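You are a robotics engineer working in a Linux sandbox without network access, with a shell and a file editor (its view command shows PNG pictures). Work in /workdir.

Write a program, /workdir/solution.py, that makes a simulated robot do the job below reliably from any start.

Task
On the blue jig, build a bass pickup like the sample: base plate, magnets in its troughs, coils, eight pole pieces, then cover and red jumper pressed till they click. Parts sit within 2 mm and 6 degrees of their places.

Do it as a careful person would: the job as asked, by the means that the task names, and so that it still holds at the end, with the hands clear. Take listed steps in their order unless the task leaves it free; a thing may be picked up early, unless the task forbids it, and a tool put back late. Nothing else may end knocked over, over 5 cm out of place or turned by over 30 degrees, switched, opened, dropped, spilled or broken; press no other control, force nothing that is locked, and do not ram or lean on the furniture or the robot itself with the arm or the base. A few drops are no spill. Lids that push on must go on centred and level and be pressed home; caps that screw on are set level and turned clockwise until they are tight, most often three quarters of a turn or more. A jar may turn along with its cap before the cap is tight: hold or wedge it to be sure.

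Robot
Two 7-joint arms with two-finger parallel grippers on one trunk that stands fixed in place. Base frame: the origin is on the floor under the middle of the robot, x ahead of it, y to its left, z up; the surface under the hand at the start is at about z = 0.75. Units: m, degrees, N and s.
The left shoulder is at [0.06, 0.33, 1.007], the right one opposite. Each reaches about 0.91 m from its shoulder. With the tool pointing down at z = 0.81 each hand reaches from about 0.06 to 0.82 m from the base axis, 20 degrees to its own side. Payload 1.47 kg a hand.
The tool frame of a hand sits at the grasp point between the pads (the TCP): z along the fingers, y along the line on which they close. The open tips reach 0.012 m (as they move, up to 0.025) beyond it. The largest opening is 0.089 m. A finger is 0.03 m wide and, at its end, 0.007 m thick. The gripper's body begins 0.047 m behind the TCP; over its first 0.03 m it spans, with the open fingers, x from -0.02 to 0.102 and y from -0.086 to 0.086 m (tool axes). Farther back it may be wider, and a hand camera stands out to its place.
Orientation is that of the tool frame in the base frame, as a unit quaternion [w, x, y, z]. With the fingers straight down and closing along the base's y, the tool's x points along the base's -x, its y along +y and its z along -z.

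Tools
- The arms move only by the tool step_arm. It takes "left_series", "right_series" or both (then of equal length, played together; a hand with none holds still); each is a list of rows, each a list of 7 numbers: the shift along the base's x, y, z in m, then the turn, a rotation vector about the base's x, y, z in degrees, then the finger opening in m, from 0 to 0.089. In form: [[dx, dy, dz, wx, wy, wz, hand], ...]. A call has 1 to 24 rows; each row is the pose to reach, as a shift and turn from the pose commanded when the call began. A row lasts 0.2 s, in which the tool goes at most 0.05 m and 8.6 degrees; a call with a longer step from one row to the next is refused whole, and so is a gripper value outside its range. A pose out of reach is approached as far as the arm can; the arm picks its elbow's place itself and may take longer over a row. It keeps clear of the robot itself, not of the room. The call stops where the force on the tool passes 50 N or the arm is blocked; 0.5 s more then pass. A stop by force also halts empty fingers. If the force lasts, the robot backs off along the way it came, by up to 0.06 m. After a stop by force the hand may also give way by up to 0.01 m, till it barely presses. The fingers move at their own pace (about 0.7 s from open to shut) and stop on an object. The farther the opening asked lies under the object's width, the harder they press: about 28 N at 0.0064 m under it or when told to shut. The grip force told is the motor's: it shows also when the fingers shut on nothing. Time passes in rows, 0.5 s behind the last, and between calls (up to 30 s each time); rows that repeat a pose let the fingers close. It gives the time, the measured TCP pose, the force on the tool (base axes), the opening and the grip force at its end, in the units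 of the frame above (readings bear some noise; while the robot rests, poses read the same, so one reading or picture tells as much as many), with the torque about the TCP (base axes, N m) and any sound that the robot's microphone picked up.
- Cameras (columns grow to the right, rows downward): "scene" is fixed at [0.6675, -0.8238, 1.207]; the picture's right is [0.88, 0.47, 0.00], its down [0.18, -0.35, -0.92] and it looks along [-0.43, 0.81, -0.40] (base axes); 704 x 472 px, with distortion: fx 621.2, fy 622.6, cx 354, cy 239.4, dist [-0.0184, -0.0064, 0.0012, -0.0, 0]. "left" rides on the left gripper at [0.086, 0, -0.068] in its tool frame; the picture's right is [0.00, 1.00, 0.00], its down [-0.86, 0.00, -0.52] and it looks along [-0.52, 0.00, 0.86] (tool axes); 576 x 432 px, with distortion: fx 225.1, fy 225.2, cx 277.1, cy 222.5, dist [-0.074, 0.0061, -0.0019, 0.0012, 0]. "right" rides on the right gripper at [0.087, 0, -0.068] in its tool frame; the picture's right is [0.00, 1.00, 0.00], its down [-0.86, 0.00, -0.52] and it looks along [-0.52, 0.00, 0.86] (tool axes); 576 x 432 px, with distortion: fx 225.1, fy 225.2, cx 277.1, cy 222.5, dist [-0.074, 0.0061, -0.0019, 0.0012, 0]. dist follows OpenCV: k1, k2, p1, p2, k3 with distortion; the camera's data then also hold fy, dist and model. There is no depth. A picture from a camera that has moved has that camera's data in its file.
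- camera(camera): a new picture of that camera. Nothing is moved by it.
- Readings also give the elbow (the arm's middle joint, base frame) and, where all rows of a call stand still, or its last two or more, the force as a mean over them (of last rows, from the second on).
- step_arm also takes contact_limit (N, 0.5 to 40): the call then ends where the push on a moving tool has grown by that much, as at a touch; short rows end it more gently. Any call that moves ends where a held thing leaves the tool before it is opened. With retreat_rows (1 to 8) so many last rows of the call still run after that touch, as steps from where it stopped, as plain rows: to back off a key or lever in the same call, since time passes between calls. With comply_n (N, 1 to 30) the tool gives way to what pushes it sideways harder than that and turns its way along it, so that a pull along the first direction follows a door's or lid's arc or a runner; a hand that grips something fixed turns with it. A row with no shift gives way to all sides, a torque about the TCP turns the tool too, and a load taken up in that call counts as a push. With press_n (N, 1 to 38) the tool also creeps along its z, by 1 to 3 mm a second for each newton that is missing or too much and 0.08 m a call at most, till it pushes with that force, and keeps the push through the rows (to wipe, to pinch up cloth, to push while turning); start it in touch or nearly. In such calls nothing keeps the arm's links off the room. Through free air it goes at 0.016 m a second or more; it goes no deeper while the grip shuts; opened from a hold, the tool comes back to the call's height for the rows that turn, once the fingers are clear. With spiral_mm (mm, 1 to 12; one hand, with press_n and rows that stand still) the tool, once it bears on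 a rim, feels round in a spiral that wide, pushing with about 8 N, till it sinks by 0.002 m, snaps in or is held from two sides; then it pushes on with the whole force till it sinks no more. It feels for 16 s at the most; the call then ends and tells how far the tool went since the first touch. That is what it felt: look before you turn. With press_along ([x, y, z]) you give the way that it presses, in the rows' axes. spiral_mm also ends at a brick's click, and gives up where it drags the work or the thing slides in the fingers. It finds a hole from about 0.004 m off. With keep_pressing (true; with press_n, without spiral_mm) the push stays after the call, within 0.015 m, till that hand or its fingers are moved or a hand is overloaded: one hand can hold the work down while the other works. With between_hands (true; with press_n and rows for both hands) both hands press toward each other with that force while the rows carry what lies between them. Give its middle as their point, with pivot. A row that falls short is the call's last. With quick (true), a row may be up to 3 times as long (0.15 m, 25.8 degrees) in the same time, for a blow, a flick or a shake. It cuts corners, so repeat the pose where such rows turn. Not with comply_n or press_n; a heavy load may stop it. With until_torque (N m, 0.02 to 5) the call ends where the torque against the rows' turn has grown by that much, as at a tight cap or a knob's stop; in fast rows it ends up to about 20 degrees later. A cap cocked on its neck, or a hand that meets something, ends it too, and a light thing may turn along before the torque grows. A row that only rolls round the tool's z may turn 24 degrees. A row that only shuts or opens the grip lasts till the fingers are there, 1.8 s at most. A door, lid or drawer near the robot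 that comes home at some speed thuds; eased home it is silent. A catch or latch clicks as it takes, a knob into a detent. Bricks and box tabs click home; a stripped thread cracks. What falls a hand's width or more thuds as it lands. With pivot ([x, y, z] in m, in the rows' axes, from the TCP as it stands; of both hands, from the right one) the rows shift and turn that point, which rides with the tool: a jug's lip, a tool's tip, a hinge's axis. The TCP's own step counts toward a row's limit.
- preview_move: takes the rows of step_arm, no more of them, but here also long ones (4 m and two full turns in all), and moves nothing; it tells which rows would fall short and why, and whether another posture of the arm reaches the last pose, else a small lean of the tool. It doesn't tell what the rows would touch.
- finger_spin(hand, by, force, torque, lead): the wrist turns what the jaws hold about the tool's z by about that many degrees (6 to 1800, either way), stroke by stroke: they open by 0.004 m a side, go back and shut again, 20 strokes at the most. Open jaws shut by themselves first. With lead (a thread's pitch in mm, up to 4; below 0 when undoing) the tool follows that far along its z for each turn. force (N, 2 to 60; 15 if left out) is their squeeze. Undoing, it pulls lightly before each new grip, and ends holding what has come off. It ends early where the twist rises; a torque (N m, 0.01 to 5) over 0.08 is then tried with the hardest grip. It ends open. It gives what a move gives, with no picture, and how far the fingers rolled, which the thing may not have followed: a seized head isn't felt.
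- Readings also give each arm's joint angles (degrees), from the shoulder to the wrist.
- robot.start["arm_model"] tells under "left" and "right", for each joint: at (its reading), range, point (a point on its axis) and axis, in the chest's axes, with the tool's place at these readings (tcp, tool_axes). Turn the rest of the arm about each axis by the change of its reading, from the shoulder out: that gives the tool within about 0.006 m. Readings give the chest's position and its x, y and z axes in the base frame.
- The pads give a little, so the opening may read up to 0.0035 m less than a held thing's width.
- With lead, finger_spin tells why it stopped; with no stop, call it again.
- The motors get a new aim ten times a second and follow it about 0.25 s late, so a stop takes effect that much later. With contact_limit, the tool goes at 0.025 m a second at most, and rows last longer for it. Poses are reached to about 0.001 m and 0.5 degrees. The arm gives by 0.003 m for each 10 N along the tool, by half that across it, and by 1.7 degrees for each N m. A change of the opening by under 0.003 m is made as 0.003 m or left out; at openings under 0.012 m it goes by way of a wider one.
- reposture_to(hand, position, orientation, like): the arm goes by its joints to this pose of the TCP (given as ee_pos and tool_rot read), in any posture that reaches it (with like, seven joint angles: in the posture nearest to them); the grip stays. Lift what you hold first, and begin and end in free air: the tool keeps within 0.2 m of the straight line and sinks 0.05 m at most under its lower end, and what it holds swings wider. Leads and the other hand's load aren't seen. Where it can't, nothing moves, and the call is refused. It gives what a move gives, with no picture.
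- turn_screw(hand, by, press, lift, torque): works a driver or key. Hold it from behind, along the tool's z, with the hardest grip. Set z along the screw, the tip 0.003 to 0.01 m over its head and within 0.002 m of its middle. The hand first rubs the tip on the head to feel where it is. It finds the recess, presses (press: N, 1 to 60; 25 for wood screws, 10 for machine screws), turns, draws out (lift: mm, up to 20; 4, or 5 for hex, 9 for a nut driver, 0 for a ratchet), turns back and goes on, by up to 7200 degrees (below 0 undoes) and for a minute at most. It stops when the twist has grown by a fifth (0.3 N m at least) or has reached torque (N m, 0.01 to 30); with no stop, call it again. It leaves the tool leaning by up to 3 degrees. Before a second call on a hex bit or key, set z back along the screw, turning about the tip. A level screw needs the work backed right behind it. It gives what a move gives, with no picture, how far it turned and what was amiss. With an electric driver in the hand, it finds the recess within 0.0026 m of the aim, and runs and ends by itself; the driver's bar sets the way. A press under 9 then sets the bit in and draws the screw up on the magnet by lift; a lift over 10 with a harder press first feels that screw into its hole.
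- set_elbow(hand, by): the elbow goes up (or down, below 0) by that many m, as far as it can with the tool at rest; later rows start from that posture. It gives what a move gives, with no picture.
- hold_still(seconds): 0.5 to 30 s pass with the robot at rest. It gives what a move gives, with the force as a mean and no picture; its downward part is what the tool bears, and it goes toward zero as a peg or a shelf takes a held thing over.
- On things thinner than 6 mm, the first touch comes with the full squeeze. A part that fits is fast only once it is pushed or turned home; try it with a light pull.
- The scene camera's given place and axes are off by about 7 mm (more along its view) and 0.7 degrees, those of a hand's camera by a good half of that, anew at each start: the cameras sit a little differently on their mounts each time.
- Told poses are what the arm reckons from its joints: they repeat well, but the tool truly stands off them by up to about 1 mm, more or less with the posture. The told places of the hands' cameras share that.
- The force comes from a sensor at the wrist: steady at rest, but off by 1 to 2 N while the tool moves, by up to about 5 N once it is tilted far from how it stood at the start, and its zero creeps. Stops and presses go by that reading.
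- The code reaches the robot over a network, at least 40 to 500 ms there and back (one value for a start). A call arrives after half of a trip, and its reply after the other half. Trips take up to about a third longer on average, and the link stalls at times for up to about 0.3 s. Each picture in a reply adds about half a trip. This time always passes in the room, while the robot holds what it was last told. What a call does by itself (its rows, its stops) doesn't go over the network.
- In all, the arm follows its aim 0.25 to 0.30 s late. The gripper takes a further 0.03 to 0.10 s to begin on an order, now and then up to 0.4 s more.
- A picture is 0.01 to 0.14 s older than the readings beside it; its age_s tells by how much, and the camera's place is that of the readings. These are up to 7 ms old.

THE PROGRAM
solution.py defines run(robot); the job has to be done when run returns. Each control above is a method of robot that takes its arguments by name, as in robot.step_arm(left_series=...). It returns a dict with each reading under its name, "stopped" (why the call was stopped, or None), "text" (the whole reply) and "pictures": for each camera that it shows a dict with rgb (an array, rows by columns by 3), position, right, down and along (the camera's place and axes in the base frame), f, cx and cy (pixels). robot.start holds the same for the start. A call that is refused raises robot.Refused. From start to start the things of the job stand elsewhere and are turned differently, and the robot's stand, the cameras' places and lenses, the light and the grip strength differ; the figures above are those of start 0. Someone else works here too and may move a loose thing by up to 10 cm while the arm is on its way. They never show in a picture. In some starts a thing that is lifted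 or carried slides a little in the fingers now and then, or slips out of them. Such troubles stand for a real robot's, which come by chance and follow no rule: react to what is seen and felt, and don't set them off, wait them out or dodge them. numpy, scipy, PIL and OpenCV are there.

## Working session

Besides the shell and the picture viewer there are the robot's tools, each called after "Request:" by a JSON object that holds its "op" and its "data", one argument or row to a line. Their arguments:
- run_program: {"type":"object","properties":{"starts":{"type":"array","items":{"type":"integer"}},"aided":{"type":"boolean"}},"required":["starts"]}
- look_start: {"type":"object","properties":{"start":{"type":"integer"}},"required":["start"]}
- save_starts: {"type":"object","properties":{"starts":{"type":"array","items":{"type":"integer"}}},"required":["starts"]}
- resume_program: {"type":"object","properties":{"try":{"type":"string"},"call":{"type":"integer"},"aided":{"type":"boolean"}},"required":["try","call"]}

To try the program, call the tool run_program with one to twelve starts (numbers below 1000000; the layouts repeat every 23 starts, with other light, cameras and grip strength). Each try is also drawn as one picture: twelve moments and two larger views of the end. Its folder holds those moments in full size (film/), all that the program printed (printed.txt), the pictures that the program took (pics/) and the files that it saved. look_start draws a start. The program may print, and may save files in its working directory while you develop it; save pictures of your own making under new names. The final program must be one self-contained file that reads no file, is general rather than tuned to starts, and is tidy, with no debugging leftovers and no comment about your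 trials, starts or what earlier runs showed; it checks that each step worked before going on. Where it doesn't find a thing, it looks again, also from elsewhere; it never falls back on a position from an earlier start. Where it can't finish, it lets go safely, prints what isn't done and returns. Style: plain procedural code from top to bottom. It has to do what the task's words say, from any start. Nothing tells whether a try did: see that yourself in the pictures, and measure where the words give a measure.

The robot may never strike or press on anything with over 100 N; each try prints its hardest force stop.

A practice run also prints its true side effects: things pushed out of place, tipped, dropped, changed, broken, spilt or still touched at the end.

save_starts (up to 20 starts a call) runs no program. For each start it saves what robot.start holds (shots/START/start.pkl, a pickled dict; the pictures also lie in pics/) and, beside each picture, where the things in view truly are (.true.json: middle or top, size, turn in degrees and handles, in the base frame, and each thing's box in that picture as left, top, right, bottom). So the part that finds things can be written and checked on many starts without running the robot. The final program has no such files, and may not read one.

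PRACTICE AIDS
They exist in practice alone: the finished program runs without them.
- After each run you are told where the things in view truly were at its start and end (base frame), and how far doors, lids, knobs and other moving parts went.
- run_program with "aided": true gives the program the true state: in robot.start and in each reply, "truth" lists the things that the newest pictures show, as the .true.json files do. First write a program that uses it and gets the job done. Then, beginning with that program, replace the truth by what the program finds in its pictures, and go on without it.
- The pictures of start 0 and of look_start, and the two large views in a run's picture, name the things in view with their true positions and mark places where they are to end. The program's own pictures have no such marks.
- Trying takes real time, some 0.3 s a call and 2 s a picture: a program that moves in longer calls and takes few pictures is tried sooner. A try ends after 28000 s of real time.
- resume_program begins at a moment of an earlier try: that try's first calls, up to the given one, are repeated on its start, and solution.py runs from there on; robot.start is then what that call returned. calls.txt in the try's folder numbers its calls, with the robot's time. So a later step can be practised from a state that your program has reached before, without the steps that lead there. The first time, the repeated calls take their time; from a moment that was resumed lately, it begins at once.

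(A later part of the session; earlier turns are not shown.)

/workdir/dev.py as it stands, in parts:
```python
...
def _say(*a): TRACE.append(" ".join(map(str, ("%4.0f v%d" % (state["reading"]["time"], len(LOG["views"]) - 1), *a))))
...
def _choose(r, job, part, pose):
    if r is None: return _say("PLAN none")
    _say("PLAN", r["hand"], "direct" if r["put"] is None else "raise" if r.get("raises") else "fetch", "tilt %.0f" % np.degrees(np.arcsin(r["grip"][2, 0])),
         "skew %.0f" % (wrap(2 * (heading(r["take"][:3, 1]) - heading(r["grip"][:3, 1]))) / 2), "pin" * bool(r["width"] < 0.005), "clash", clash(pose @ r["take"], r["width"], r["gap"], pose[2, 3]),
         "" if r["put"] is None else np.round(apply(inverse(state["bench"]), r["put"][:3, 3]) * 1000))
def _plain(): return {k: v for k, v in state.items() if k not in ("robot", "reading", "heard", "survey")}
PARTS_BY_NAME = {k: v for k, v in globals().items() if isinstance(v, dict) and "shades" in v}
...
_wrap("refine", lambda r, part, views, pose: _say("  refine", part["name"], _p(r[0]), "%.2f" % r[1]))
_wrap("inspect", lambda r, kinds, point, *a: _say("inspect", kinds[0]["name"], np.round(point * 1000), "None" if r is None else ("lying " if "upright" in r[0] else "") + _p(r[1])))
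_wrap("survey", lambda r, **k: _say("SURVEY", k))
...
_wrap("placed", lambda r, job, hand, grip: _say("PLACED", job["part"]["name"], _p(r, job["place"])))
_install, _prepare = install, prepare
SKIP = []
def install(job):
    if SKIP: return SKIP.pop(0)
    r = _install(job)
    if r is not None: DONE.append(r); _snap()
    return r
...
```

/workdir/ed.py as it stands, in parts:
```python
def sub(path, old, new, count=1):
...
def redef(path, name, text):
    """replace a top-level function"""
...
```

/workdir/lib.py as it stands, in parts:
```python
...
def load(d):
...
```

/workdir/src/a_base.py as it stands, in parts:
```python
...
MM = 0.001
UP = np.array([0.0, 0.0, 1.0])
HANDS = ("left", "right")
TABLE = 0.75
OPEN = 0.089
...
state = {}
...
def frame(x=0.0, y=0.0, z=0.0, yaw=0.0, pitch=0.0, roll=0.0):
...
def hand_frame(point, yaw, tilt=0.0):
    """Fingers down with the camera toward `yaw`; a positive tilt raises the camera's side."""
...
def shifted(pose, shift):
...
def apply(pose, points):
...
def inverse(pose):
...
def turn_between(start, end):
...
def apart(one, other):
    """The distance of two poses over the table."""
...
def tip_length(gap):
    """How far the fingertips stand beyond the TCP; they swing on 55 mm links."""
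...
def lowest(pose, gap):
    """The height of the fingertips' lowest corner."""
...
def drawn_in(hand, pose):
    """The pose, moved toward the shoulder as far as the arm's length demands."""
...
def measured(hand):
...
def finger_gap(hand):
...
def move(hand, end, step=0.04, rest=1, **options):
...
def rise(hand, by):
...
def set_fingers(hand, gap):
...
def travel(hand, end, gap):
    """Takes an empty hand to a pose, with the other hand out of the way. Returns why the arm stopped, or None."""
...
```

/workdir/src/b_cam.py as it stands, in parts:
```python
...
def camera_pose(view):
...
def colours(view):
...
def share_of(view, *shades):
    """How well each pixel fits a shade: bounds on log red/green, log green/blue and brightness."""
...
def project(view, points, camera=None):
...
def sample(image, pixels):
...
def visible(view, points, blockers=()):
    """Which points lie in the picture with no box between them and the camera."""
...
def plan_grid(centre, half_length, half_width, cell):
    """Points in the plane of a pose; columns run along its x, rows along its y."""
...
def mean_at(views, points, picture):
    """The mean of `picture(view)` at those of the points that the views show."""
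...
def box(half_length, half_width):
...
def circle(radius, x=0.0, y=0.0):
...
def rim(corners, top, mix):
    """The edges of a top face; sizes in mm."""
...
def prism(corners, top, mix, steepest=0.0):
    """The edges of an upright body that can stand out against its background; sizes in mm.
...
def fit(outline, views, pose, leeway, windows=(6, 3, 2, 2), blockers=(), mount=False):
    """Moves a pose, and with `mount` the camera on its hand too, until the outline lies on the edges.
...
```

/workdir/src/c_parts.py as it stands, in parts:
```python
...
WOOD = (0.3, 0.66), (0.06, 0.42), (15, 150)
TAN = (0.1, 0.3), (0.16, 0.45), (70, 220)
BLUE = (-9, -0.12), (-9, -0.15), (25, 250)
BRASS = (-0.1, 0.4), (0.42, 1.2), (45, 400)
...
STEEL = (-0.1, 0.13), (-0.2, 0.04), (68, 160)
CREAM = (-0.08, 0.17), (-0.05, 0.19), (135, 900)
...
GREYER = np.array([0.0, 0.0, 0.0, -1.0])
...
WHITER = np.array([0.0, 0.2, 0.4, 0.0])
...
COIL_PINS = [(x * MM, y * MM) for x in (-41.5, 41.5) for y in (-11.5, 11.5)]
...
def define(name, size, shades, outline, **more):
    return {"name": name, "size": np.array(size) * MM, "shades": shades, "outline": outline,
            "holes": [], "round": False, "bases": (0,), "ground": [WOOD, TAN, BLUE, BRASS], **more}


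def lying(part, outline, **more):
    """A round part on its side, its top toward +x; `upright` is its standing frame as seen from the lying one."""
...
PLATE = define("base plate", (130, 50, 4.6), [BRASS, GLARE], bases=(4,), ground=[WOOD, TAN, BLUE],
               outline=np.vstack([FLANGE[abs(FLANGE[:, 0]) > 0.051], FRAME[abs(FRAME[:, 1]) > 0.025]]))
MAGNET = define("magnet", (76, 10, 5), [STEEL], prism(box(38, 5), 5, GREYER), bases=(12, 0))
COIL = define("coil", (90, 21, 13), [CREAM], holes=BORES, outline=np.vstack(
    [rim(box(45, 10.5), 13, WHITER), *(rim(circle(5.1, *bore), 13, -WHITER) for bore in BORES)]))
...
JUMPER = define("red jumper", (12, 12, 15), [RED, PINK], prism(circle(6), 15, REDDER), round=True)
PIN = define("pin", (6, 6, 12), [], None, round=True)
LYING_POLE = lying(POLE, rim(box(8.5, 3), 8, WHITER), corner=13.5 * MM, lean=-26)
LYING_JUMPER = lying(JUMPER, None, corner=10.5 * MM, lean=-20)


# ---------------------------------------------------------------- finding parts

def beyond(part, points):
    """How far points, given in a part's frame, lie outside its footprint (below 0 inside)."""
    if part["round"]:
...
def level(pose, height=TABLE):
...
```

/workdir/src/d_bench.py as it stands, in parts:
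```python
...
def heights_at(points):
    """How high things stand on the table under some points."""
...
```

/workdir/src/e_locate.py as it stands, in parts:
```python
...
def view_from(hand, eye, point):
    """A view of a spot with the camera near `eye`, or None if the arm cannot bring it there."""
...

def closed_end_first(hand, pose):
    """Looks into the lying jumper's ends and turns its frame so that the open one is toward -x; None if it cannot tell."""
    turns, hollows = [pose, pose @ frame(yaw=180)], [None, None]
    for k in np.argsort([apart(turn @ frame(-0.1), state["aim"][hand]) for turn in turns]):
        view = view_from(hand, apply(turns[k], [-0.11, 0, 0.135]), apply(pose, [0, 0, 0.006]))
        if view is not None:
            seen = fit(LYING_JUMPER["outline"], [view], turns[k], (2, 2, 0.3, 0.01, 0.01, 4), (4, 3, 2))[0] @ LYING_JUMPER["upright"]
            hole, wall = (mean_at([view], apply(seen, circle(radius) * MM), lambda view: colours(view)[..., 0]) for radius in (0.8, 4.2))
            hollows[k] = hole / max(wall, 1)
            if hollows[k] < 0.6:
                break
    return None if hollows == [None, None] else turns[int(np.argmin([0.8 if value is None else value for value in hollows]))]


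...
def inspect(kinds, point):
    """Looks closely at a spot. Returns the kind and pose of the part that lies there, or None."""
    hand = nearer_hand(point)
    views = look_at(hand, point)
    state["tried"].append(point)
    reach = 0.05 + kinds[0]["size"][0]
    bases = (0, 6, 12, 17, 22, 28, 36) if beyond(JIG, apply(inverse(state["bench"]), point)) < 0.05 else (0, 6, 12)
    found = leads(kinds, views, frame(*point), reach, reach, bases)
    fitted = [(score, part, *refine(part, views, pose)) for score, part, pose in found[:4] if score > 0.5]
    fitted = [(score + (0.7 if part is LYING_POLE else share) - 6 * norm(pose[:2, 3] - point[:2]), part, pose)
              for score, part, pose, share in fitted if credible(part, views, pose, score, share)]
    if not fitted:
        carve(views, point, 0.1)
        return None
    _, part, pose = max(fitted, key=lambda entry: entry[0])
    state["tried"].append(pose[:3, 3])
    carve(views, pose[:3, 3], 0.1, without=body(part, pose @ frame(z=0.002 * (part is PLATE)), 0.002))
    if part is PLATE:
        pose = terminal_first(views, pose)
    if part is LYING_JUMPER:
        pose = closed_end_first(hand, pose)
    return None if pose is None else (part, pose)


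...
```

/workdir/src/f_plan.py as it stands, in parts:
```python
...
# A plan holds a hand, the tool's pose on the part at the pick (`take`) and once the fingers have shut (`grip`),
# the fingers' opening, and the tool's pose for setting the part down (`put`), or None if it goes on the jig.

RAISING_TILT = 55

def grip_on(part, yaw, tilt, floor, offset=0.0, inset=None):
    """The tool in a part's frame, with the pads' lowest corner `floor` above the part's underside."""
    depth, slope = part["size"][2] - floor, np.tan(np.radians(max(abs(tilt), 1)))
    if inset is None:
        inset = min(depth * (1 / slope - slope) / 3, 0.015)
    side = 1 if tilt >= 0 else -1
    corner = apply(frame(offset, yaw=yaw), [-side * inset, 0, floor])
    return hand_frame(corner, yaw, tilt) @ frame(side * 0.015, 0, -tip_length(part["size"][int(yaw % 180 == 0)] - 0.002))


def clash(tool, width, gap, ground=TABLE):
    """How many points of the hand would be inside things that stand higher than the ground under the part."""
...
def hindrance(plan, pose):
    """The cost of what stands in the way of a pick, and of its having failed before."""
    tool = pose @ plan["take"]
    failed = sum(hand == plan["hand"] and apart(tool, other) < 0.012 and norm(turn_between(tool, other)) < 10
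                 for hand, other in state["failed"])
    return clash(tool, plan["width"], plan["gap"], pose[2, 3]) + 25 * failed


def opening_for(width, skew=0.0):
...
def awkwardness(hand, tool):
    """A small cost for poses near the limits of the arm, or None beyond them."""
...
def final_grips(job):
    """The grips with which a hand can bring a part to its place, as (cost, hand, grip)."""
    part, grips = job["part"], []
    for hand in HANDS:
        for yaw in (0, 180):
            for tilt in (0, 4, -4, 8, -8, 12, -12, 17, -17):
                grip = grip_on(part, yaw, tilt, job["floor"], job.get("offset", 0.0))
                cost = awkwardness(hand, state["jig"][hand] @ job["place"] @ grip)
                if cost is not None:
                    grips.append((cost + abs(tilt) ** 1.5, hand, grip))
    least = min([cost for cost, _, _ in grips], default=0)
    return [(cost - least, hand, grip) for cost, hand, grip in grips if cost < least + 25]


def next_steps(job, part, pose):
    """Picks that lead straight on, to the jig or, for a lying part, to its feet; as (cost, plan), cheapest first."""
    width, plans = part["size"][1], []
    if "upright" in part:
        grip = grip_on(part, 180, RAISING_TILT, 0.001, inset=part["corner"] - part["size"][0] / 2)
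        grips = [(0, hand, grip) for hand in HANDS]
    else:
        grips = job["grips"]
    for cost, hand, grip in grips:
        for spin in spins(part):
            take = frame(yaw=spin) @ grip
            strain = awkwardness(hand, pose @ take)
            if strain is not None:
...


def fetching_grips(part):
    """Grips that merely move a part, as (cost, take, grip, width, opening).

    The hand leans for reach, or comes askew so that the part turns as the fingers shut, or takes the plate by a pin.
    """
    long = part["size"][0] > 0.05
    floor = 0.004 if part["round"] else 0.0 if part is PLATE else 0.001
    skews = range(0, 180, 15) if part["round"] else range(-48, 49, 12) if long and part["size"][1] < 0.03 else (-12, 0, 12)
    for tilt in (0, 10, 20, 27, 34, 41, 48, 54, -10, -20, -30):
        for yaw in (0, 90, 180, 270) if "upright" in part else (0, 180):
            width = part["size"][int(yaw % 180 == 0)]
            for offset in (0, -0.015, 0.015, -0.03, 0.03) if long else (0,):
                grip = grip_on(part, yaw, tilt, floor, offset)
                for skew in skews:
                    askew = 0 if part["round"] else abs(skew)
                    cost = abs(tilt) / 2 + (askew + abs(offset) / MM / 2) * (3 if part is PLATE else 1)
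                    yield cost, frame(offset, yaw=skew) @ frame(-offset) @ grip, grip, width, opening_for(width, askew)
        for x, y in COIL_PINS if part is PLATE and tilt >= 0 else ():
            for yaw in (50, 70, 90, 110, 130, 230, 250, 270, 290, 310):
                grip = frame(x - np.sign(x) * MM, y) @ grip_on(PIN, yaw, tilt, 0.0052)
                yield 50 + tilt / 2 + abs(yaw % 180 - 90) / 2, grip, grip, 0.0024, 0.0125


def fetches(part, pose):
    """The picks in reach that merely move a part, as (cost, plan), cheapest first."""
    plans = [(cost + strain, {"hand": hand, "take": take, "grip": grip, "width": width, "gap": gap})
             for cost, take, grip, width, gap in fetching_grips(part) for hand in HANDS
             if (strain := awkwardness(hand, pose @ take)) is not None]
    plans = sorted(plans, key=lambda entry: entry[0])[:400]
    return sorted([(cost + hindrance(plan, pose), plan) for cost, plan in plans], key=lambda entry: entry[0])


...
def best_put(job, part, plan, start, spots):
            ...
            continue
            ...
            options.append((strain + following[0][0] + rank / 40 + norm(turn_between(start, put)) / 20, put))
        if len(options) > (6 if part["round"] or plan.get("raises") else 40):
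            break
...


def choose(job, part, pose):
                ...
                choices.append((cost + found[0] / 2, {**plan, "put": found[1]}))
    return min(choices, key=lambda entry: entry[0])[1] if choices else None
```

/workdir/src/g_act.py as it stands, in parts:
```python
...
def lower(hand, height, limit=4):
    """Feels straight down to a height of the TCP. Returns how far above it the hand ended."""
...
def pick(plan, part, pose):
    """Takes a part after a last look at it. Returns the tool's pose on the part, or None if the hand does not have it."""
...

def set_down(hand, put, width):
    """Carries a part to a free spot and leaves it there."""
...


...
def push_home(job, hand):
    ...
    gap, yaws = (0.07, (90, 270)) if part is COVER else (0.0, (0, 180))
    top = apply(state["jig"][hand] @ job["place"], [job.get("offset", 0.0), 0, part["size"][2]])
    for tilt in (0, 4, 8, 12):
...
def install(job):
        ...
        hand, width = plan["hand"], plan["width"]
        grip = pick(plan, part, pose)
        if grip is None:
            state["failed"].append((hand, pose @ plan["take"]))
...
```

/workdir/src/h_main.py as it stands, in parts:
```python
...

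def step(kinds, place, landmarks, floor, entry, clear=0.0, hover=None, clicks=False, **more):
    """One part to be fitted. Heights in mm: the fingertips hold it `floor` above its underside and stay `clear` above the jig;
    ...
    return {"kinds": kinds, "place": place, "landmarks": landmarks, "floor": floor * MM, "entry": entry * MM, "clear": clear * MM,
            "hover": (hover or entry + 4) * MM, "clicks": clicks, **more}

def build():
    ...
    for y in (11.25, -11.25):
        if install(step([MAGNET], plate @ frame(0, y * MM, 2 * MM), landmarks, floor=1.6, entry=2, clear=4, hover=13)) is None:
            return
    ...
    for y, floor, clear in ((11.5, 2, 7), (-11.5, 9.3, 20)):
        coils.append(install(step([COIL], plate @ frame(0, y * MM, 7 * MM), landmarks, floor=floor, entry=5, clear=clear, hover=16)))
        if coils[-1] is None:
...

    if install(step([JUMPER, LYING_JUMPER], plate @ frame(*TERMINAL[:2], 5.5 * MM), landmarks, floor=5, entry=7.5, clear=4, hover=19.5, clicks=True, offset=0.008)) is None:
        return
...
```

```bash
cd /workdir
python3 - <<'E'
from lib import *
def traits(v,pts):
    c=sample(colours(v),project(v,pts)[None])[0][visible(v,pts)]
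    l=np.log(c+8); return np.c_[l[:,0]-l[:,1],l[:,1]-l[:,2],np.exp(l.mean(1))-8]
L=load('runs/020_start14')
side=frame(0.89,0.286,0.75,-153)
pts=apply(side,[[x,y,0.0205] for x in np.linspace(-.04,.04,20) for y in (-0.002,0,0.002)])
for i in (54,55,56,94,95):
    t=traits(L['views'][i],pts)
    if len(t): print(i,np.round(np.percentile(t,[10,50,90],axis=0).T,2).tolist())
# copper sides of flat coils in other runs, and wood
for r in (1,3,7,8,10,12,16,18,19,20):
    L=load('runs/020_start%d'%r)
    out=[]
    for who,ns,o,p0,p1,sh in L['fits']:
        if who=='refine' and len(o)==len(COIL['outline']) and abs(p1[2,3]-0.75)<0.002 and np.allclose(o,COIL['outline'],atol=1e-5):
            for n in ns:
                v=L['views'][n]; eye=apply(inverse(p1),camera_pose(v)[:3,3])
                if abs(eye[1])>0.05:
                    t=traits(v,apply(p1,[[x,np.sign(eye[1])*0.0098,0.006] for x in np.linspace(-.035,.035,20)]))
                    if len(t): out.append(np.round(np.median(t,0),2).tolist())
    v=L['views'][20]; l=np.log(colours(v)[50:300]+8).reshape(-1,3); w=share_of(v,WOOD)[50:300].reshape(-1)>0.2
    print(r,out[:3],'wood g/b 99.5%%: %.2f'%np.percentile((l[:,1]-l[:,2])[w],99.5))
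E
```

```text
54 [[0.63, 0.65, 0.67], [0.74, 0.8, 0.87], [71.13, 94.69, 117.02]]
55 [[0.65, 0.67, 0.69], [0.78, 0.82, 0.88], [75.58, 80.54, 84.3]]
56 [[0.63, 0.64, 0.66], [0.69, 0.73, 0.77], [81.37, 83.88, 87.45]]
94 [[0.65, 0.66, 0.68], [0.75, 0.81, 0.87], [68.62, 72.76, 88.34]]
95 [[0.63, 0.65, 0.67], [0.75, 0.81, 0.87], [64.91, 81.17, 99.62]]
1 [[0.8600000143051147, 0.8700000047683716, 43.86000061035156], [0.6499999761581421, 0.5799999833106995, 49.61000061035156], [0.5899999737739563, 0.5799999833106995, 32.439998626708984]] wood g/b 99.5%: 0.43
3 [[0.8500000238418579, 0.699999988079071, 29.15999984741211], [0.9399999976158142, 0.8700000047683716, 29.079999923706055], [0.8899999856948853, 0.8199999928474426, 28.389999389648438]] wood g/b 99.5%: 0.42
7 [[0.8199999928474426, 0.7599999904632568, 28.8700008392334], [0.8399999737739563, 0.9200000166893005, 34.709999084472656], [0.6899999976158142, 0.5400000214576721, 38.52000045776367]] wood g/b 99.5%: 0.39
8 [[0.9100000262260437, 0.7699999809265137, 28.200000762939453], [0.9200000166893005, 0.8500000238418579, 35.06999969482422]] wood g/b 99.5%: 0.40
10 [[0.8700000047683716, 0.8100000023841858, 32.459999084472656], [0.4699999988079071, 0.36000001430511475, 50.59000015258789]] wood g/b 99.5%: 0.43
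12 [[0.6700000166893005, 0.5199999809265137, 41.150001525878906], [0.9100000262260437, 0.7699999809265137, 30.239999771118164]] wood g/b 99.5%: 0.41
16 [[1.0399999618530273, 0.8600000143051147, 24.170000076293945], [0.800000011920929, 0.6000000238418579, 38.40999984741211], [0.5899999737739563, 0.4099999964237213, 53.18000030517578]] wood g/b 99.5%: 0.40
18 [[0.8299999833106995, 0.7200000286102295, 31.700000762939453], [1.100000023841858, 0.8899999856948853, 22.079999923706055], [1.1299999952316284, 0.9399999976158142, 18.1299991607666]] wood g/b 99.5%: 0.42
19 [[0.6399999856948853, 0.5400000214576721, 32.95000076293945], [0.7900000214576721, 0.6800000071525574, 33.18000030517578]] wood g/b 99.5%: 0.41
20 [[0.949999988079071, 0.800000011920929, 23.989999771118164], [0.3499999940395355, 0.2800000011920929, 60.939998626708984], [0.25999999046325684, 0.2199999988079071, 82.16000366210938]] wood g/b 99.5%: 0.40
```

```bash
cd /workdir && python3 - <<'E'
from ed import *
sub('src/c_parts.py','GLARE = ','COPPER = (0.5, 1.0), (0.55, 1.2), (48, 220)\nGLARE = ')
sub('src/c_parts.py','"holes": [], "round": False,','"holes": [], "round": False, "topples": False,')
sub('src/c_parts.py','''LYING_JUMPER = lying(JUMPER, None, corner=10.5 * MM, lean=-20)
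''','''LYING_JUMPER = lying(JUMPER, None, corner=10.5 * MM, lean=-20)
UPTURNED_JUMPER = {**JUMPER, "topples": True}
SIDE_MAGNET = define("magnet", (76, 5, 10), [STEEL], prism(box(38, 2.5), 10, GREYER), bases=(12, 0), topples=True)
WINDING = rim(box(44, 5), 20.5, -WHITER)
SIDE_COIL = define("coil", (90, 13, 21), [COPPER], ground=[WOOD, TAN, BLUE, BRASS, CREAM], topples=True,
                   outline=np.vstack([rim(box(45, 6.5), 21, WHITER), WINDING[abs(WINDING[:, 0]) < 0.043]]))
''')
sub('src/h_main.py','step([MAGNET],','step([MAGNET, SIDE_MAGNET],')
sub('src/h_main.py','step([COIL],','step([COIL, SIDE_COIL],')

redef('src/e_locate.py','closed_end_first','''
def hollowness(view, end):
    """How dark the middle of an end of the jumper is against its rim: near 1 at the closed end."""
    hole, wall = (mean_at([view], apply(end, circle(radius) * MM), lambda view: colours(view)[..., 0]) for radius in (0.8, 4.2))
    return hole / max(wall, 1)


def closed_end_first(hand, pose):
    """Looks into the lying jumper's ends and turns its frame so that the open one is toward -x; None if it cannot tell."""
    turns, hollows = [pose, pose @ frame(yaw=180)], [None, None]
    for k in np.argsort([apart(turn @ frame(-0.1), state["aim"][hand]) for turn in turns]):
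        view = view_from(hand, apply(turns[k], [-0.11, 0, 0.135]), apply(pose, [0, 0, 0.006]))
        if view is not None:
            seen, _ = fit(LYING_JUMPER["outline"], [view], turns[k], (2, 2, 0.3, 0.01, 0.01, 4), (4, 3, 2))
            hollows[k] = hollowness(view, seen @ LYING_JUMPER["upright"])
            if hollows[k] < 0.6:
                break
    return None if hollows == [None, None] else turns[int(np.argmin([0.8 if value is None else value for value in hollows]))]
''')
sub('src/e_locate.py','''    if part is LYING_JUMPER:
        pose = closed''','''    if part is JUMPER and max(hollowness(view, pose @ frame(z=part["size"][2])) for view in views) < 0.7:
        part = UPTURNED_JUMPER
    if part is LYING_JUMPER:
        pose = closed''')

sub('src/f_plan.py','''# the fingers' opening, and the tool's pose for setting the part down (`put`), or None if it goes on the jig.
''','''# the fingers' opening, and the tool's pose for setting the part down (`put`), or None if it goes on the jig.
# A plan with a `push` moves the shut fingers by that much from `take`.
''')
sub('src/f_plan.py','''    """The tool in a part's frame, with the pads' lowest corner `floor` above the part's underside."""''',
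'''    """The tool in a part's frame, with the pads `offset` toward the camera and their lowest corner `floor` above its underside."""''')
sub('src/f_plan.py','apply(frame(offset, yaw=yaw), [-side * inset, 0, floor])','apply(frame(yaw=yaw), [offset - side * inset, 0, floor])')
sub('src/f_plan.py','''            for tilt in (0, 4, -4, 8, -8, 12, -12, 17, -17):
                grip = grip_on(part, yaw, tilt, job["floor"], job.get("offset", 0.0))''','''            for tilt in (0, 8, -8, 12, -12, 17, -17):
                grip = grip_on(part, yaw, tilt, job["floor"], -job["offset"] if yaw else job["offset"])''')
sub('src/h_main.py','hover=None, clicks=False, **more):','hover=None, clicks=False, offset=0.0):')
sub('src/h_main.py','"clicks": clicks, **more}','"clicks": clicks, "offset": offset * MM}')
sub('src/h_main.py','offset=0.008','offset=8')
sub('src/g_act.py','job.get("offset", 0.0)','job["offset"]')
sub('src/f_plan.py','''    return clash(tool, plan["width"], plan["gap"], pose[2, 3]) + 25 * failed''','''    return clash(tool, plan["width"], plan["gap"], pose[2, 3]) * (1 + len(state["failed"])) + 25 * failed''')
sub('src/f_plan.py','''def next_steps(job, part, pose):
    """Picks that lead straight on, to the jig or, for a lying part, to its feet; as (cost, plan), cheapest first."""
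    width, plans = part["size"][1], []
''','''def crowding(pose, halves):
    """How many points of an area round a pose are taken up by things that stand higher than it."""
    return int(np.sum(heights_at(plan_grid(pose, *halves, 0.004)) > pose[2, 3] - TABLE + 0.004))


def pushes(part, pose, way, height, distance, climb=0.0):
    """Pushes of a part toward `way` in its frame, with the fingertips at a height on it; as (cost, plan), cheapest first."""
    base, plans = level(pose, pose[2, 3]) @ frame(yaw=way), []
    back = part["size"][:2] @ np.abs(frame(yaw=way * (not part["round"]))[:2, 0]) / 2
    tips = np.reshape(np.meshgrid([-0.015, 0.015], [-0.008, 0.008], tip_length(0) - np.arange(0, 0.02, MM)), (3, -1)).T
    for yaw in range(0, 360, 30):
        for tilt in (0, 20, 34, 48):
            tool = hand_frame([0, 0, 0], yaw, tilt)
            tool = shifted(tool, UP * (height - lowest(tool, 0.0)))
            points = apply(tool, tips)
            points = points[points[:, 2] < part["size"][2]]
            front = points[points[:, 0] > points[:, 0].max() - MM].mean(0)
            start = base @ shifted(tool, [-back - front[0] - 0.004, -front[1], -0.004 * climb])
            shift = (base[:3, 0] + UP * climb) * (distance + 0.004)
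            for hand in HANDS:
                strains = [awkwardness(hand, shifted(start, shift * share)) for share in (0, 1)]
                if None not in strains:
                    plan = {"hand": hand, "take": inverse(pose) @ start, "push": shift, "width": 0.0, "gap": 0.0}
                    blocked = hindrance(plan, pose) + clash(shifted(start, shift), 0.0, 0.0, pose[2, 3])
                    plans.append((sum(strains) + blocked + tilt / 3 + 8 * (yaw % 90 > 0), plan))
    return sorted(plans, key=lambda entry: entry[0])


def topplings(part, pose):
    """Pushes that tip over a part standing on a wrong side."""
    (length, width, height), plans = part["size"], []
    for way in range(0, 360, 45) if part["round"] else (90, 270):
        fallen = level(pose, pose[2, 3]) @ frame(yaw=way) @ frame((width + height) / 2)
        crowd = crowding(fallen, (height / 2, length / 2))
        plans += [(cost + 2 * crowd, plan) for cost, plan in pushes(part, pose, way, 0.58 * height, 1.2 * width + 0.002, 0.45)[:1]]
    return sorted(plans, key=lambda entry: entry[0])


def shoves(part, pose):
    """Pushes that bring a part out of a tight place."""
    halves, plans = part["size"][:2] / 2, []
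    for way in range(0, 360, 30 if part["size"][0] < 0.05 else 90):
        blocked = 0
        for distance in np.arange(0.01, 0.075, 0.01):
            moved = level(pose, pose[2, 3]) @ frame(yaw=way) @ frame(distance) @ frame(yaw=-way)
            blocked = max(blocked, crowding(moved, halves - 0.002))
            if distance > 0.015:
                crowd = 4 * blocked + crowding(moved, (0.018, halves[1] + 0.016))
                plans.append((crowd + 250 * distance, way, distance))
    plans = [(crowd + cost, plan) for crowd, way, distance in sorted(plans)[:12]
             for cost, plan in pushes(part, pose, way, 0.002, distance)[:1]]
    return sorted(plans, key=lambda entry: entry[0])


def next_steps(job, part, pose):
    """Moves that lead straight on: to the jig, or to the part's right side; as (cost, plan), cheapest first."""
    width, plans = part["size"][1], []
    if part["topples"]:
        return topplings(part, pose)
''')
redef('src/f_plan.py','fetching_grips','''
def fetching_grips(part):
    """Grips that merely move a part, as (cost, take, grip, width, opening).

    The hand leans for reach, comes askew so that the part turns as the fingers shut, holds it by a mere end,
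    or takes the plate by a pin.
    """
    long = part["size"][0] > 0.05
    floor = 0.004 if part["round"] else 0.0 if part is PLATE else 0.001
    skews = range(0, 180, 15) if part["round"] else range(-48, 49, 12) if long and part["size"][1] < 0.03 else (-12, 0, 12)
    for tilt in (0, 10, 20, 27, 34, 41, 48, 54, -10, -20, -30):
        for yaw in (0, 180) if part["round"] or part["size"][0] > 0.08 else (0, 90, 180, 270):
            width, span = part["size"][[1, 0] if yaw % 180 == 0 else [0, 1]]
            offsets = [0.0] + [0.015, 0.03] * int(span > 0.05) + [span / 2 + 0.006] * (tilt == 0 and span < 0.095)
            for offset in {sign * offset for offset in offsets for sign in (-1, 1)}:
                grip = grip_on(part, yaw, tilt, floor, offset)
                pivot = frame(yaw=yaw) @ frame(offset * (span > 0.05))
                for skew in skews if width < 0.06 else (0,):
                    askew = 0 if part["round"] else abs(skew)
                    cost = abs(tilt) / 2 + (askew + abs(offset) / MM / 2) * (3 if part is PLATE else 1) + 10 * (width > 0.06)
                    take = pivot @ frame(yaw=skew) @ inverse(pivot) @ grip
                    yield cost, take, grip, width, opening_for(width, askew)
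                    if askew == 0:
                        yield cost + 10, take, grip, width, max(width + 0.004, 0.0125)
        for x, y in COIL_PINS if part is PLATE and tilt >= 0 else ():
            for yaw in (50, 70, 90, 110, 130, 230, 250, 270, 290, 310):
                grip = frame(x - np.sign(x) * MM, y) @ grip_on(PIN, yaw, tilt, 0.0052)
                yield 50 + tilt / 2 + abs(yaw % 180 - 90) / 2, grip, grip, 0.0024, 0.0125
''')
sub('src/f_plan.py','key=lambda entry: entry[0])[:400]','key=lambda entry: entry[0])[:600]')
sub('src/f_plan.py','(6 if part["round"] or plan.get("raises") else 40)','(6 if part["round"] or part["topples"] or plan.get("raises") else 40)')
sub('src/f_plan.py','''    return min(choices, key=lambda entry: entry[0])[1] if choices else None''','''    if all(cost > 80 for cost, _ in choices):
        choices += [(cost + 70, plan) for cost, plan in shoves(part, pose)[:1]]
    return min(choices, key=lambda entry: entry[0])[1] if choices else None''')

sub('src/g_act.py','''def set_down(hand, put, width):''','''def push(plan, pose):
    """Pushes a part gently with the shut fingers."""
    hand, start = plan["hand"], pose @ plan["take"]
    if not travel(hand, drawn_in(hand, shifted(start, UP * 0.03)), 0.0):
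        move(hand, shifted(start, UP * 0.022))
        if lower(hand, start[2, 3], limit=3) < 0.003:
            move(hand, shifted(state["aim"][hand], plan["push"]), step=0.004, rest=0, contact_limit=6)
        rise(hand, 0.025)


def set_down(hand, put, width):''')
sub('src/g_act.py','''        grip = pick(plan, part, pose)
''','''        if "push" in plan:
            push(plan, pose)
            state["failed"].append((hand, pose @ plan["take"]))
            hint = hint + plan["push"] * [1, 1, 0]
            continue
        grip = pick(plan, part, pose)
''')
sub('dev.py','''    if r is None: return _say("PLAN none")
''','''    if r is None: return _say("PLAN none")
    if "push" in r: return _say("PLAN", r["hand"], "topple" if r["push"][2] > 0 else "shove", "tilt %.0f" % np.degrees(np.arcsin((pose @ r["take"])[2, 0])), np.round(r["push"] * 1000), "clash", clash(pose @ r["take"], 0, 0, pose[2, 3]))
''')
sub('dev.py','''("lying " if "upright" in r[0] else "")''','''("lying " if "upright" in r[0] else "side " if r[0]["topples"] else "")''')
sub('dev.py','''_install, _prepare = install, prepare''','''DROPS = 0.0
_carry, _true_play = carry, play
_RNG = [None]; _DROPPED = [0]
def carry(hand, end, below):
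    if _RNG[0] is None: _RNG[0] = np.random.default_rng(int(abs(state["bench"][0, 3]) * 1e6) + int(DROPS * 1000))
    name = state["job"]["part"]["name"]
    if _DROPPED[0] or _RNG[0].random() >= DROPS * (0.35 if name == "pole piece" else 1): return _carry(hand, end, below)
    _DROPPED[0] += 1
    def dropping(hand, poses, **k):
        globals()["play"] = _true_play
        n = int(_RNG[0].integers(2, len(poses)))
        if _true_play(hand, poses[:max(n - 3, 1)]): return "stopped"
        start, rest = state["aim"][hand], poses[max(n - 3, 1):n + 2]
        rows = [[*(p[:3, 3] - start[:3, 3]).tolist(), *turn_between(start, p).tolist(), 0.0 if i < 2 else min(max(finger_gap(hand) + 0.006, 0.013), OPEN)] for i, p in enumerate(rest + rest[-1:] * 3)]
        state["reading"] = state["robot"].step_arm(**{hand + "_series": rows}); state["aim"][hand] = measured(hand)
        _say("  OWN DROP row", n, "of", len(poses), "at", np.round(measured(hand)[:3, 3] * 1000, 1))
        set_fingers(hand, 0.0)
        return "dropped"
    globals()["play"] = dropping
    return _carry(hand, end, below)
_install, _prepare = install, prepare''')
sub('dev.py','''    r = _install(job)
''','''    state["job"] = job; _DROPPED[0] = 0
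    r = _install(job)
    del state["job"]
''')
sub('dev.py','("robot", "reading", "heard", "survey")','("robot", "reading", "heard", "survey", "job")')
E
./build.sh dev; cat t_plan.py
```

```text
from t_map import *
import lib
def jobs():
    return {'base plate':dict(part=PLATE,place=frame(z=0.015),floor=0.0),'magnet bar':dict(part=MAGNET,place=frame(0,0.011,0.0165),floor=0.002),
    'wound coil':dict(part=COIL,place=frame(0,0.0115,0.0215),floor=0.0095),'pole piece':dict(part=POLE,place=frame(-0.0285,0.0115,0.0215),floor=0.010),
    'pickup cover':dict(part=COVER,place=frame(z=0.0185),floor=0.006),'red jumper':dict(part=JUMPER,place=frame(0.057,0.013,0.0175),floor=0.007,offset=0.008)}
def desc(plan,pose):
    if plan is None: return 'NONE!!'
    g=plan['grip']; t=np.degrees(np.arcsin(g[2,0])); sk=wrap(2*(heading(plan['take'][:3,1])-heading(g[:3,1])))/2
    c=clash(pose@plan['take'],plan['width'],plan['gap'],pose[2,3])
    return plan['hand'][0].upper()+('' if plan['put'] is None else 'r' if plan.get('raises') else 'f')+('%d'%round(t) if abs(t)>1 else '')+('s%d'%round(sk) if abs(sk)>1 and plan['width']>0.013 else '')+('P' if plan['width']<0.005 else '')+('c%d'%c if c>3 else '')
if __name__=="__main__":
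  pass
for k in ([] if __name__!="__main__" else map(int,sys.argv[1:]) if len(sys.argv)>1 else range(23)):
    L=setup(k); out=[]; t0=time.time(); state['busy']='left'
    T=all_truth(L); S=[t for t in T if t['name']=='mounted sample'][0]
    state['fixtures']=[]; state['failed']=[]
    for name,job in jobs().items():
        if os.environ.get('ONLY') and name not in os.environ['ONLY']: continue
        if name=='magnet bar': state['fixtures']=[(PLATE,state['bench'],0.04)]
        job['grips']=final_grips(job); o=[]
        if not job['grips']: out.append('NOGRIP'); continue
        for t in [t for t in T if t['name']==name]:
            part=job['part']
            if t['tilt']>45: part=LYING_POLE if part is POLE else LYING_JUMPER
            pose=frame(*t['centre'][:2],t['foot_top_z'][0],t['yaw'])
            if part is PLATE and t['tilt']>2:
                pose,sh=refine(PLATE,near_views(L['views'][14:],t['centre'],2),frame(*t['centre'][:2],TABLE+0.006,t['yaw']))
            carve(near_views(L['views'],t['centre'],3),pose[:3,3],0.1,without=body(part,pose,0.003))
            s=''
            for it in range(4):
                plan=choose(job,part,pose); s+=('>' if it else '')+desc(plan,pose)
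                if plan is None or plan['put'] is None: break
                pose=plan['put']@inverse(plan['grip']); pose=level(pose, TABLE+JIG_TOP if pose[2,3]>TABLE+0.012 else TABLE)
                if plan.get('raises'): part=job['part']
            o.append(s)
        out.append(' '.join(o))
    print(k,' | '.join(out),'%.0fs'%(time.time()-t0),flush=True)
```

```bash
cd /workdir && ls && wc -l src/*.py dev.py
```

```text
__pycache__
build.sh
dev.py
ed.py
exp_grip.py
fails.py
keep_020_dev.py
lib.py
lib0.py
mont.py
pics
runs
shots
show.py
slips.py
solution.py
src
src_old
st.py
start0
sv.py
t2.py
t_an.py
t_ba.py
t_begin.py
t_col.py
t_dbg.py
t_det.py
t_dim.py
t_dim2.py
t_dim3.py
t_dim4.py
t_dim5.py
t_dim6.py
t_jig.py
t_map.py
t_mos.py
t_pl.py
t_plan.py
t_pv.py
t_rect.py
t_red.py
t_sing.py
t_survey.py
tr.sh
v
vis0.py
zoom.py
  256 src/a_base.py
  216 src/b_cam.py
  124 src/c_parts.py
  111 src/d_bench.py
  151 src/e_locate.py
  242 src/f_plan.py
  287 src/g_act.py
   94 src/h_main.py
  130 dev.py
 1611 total
```

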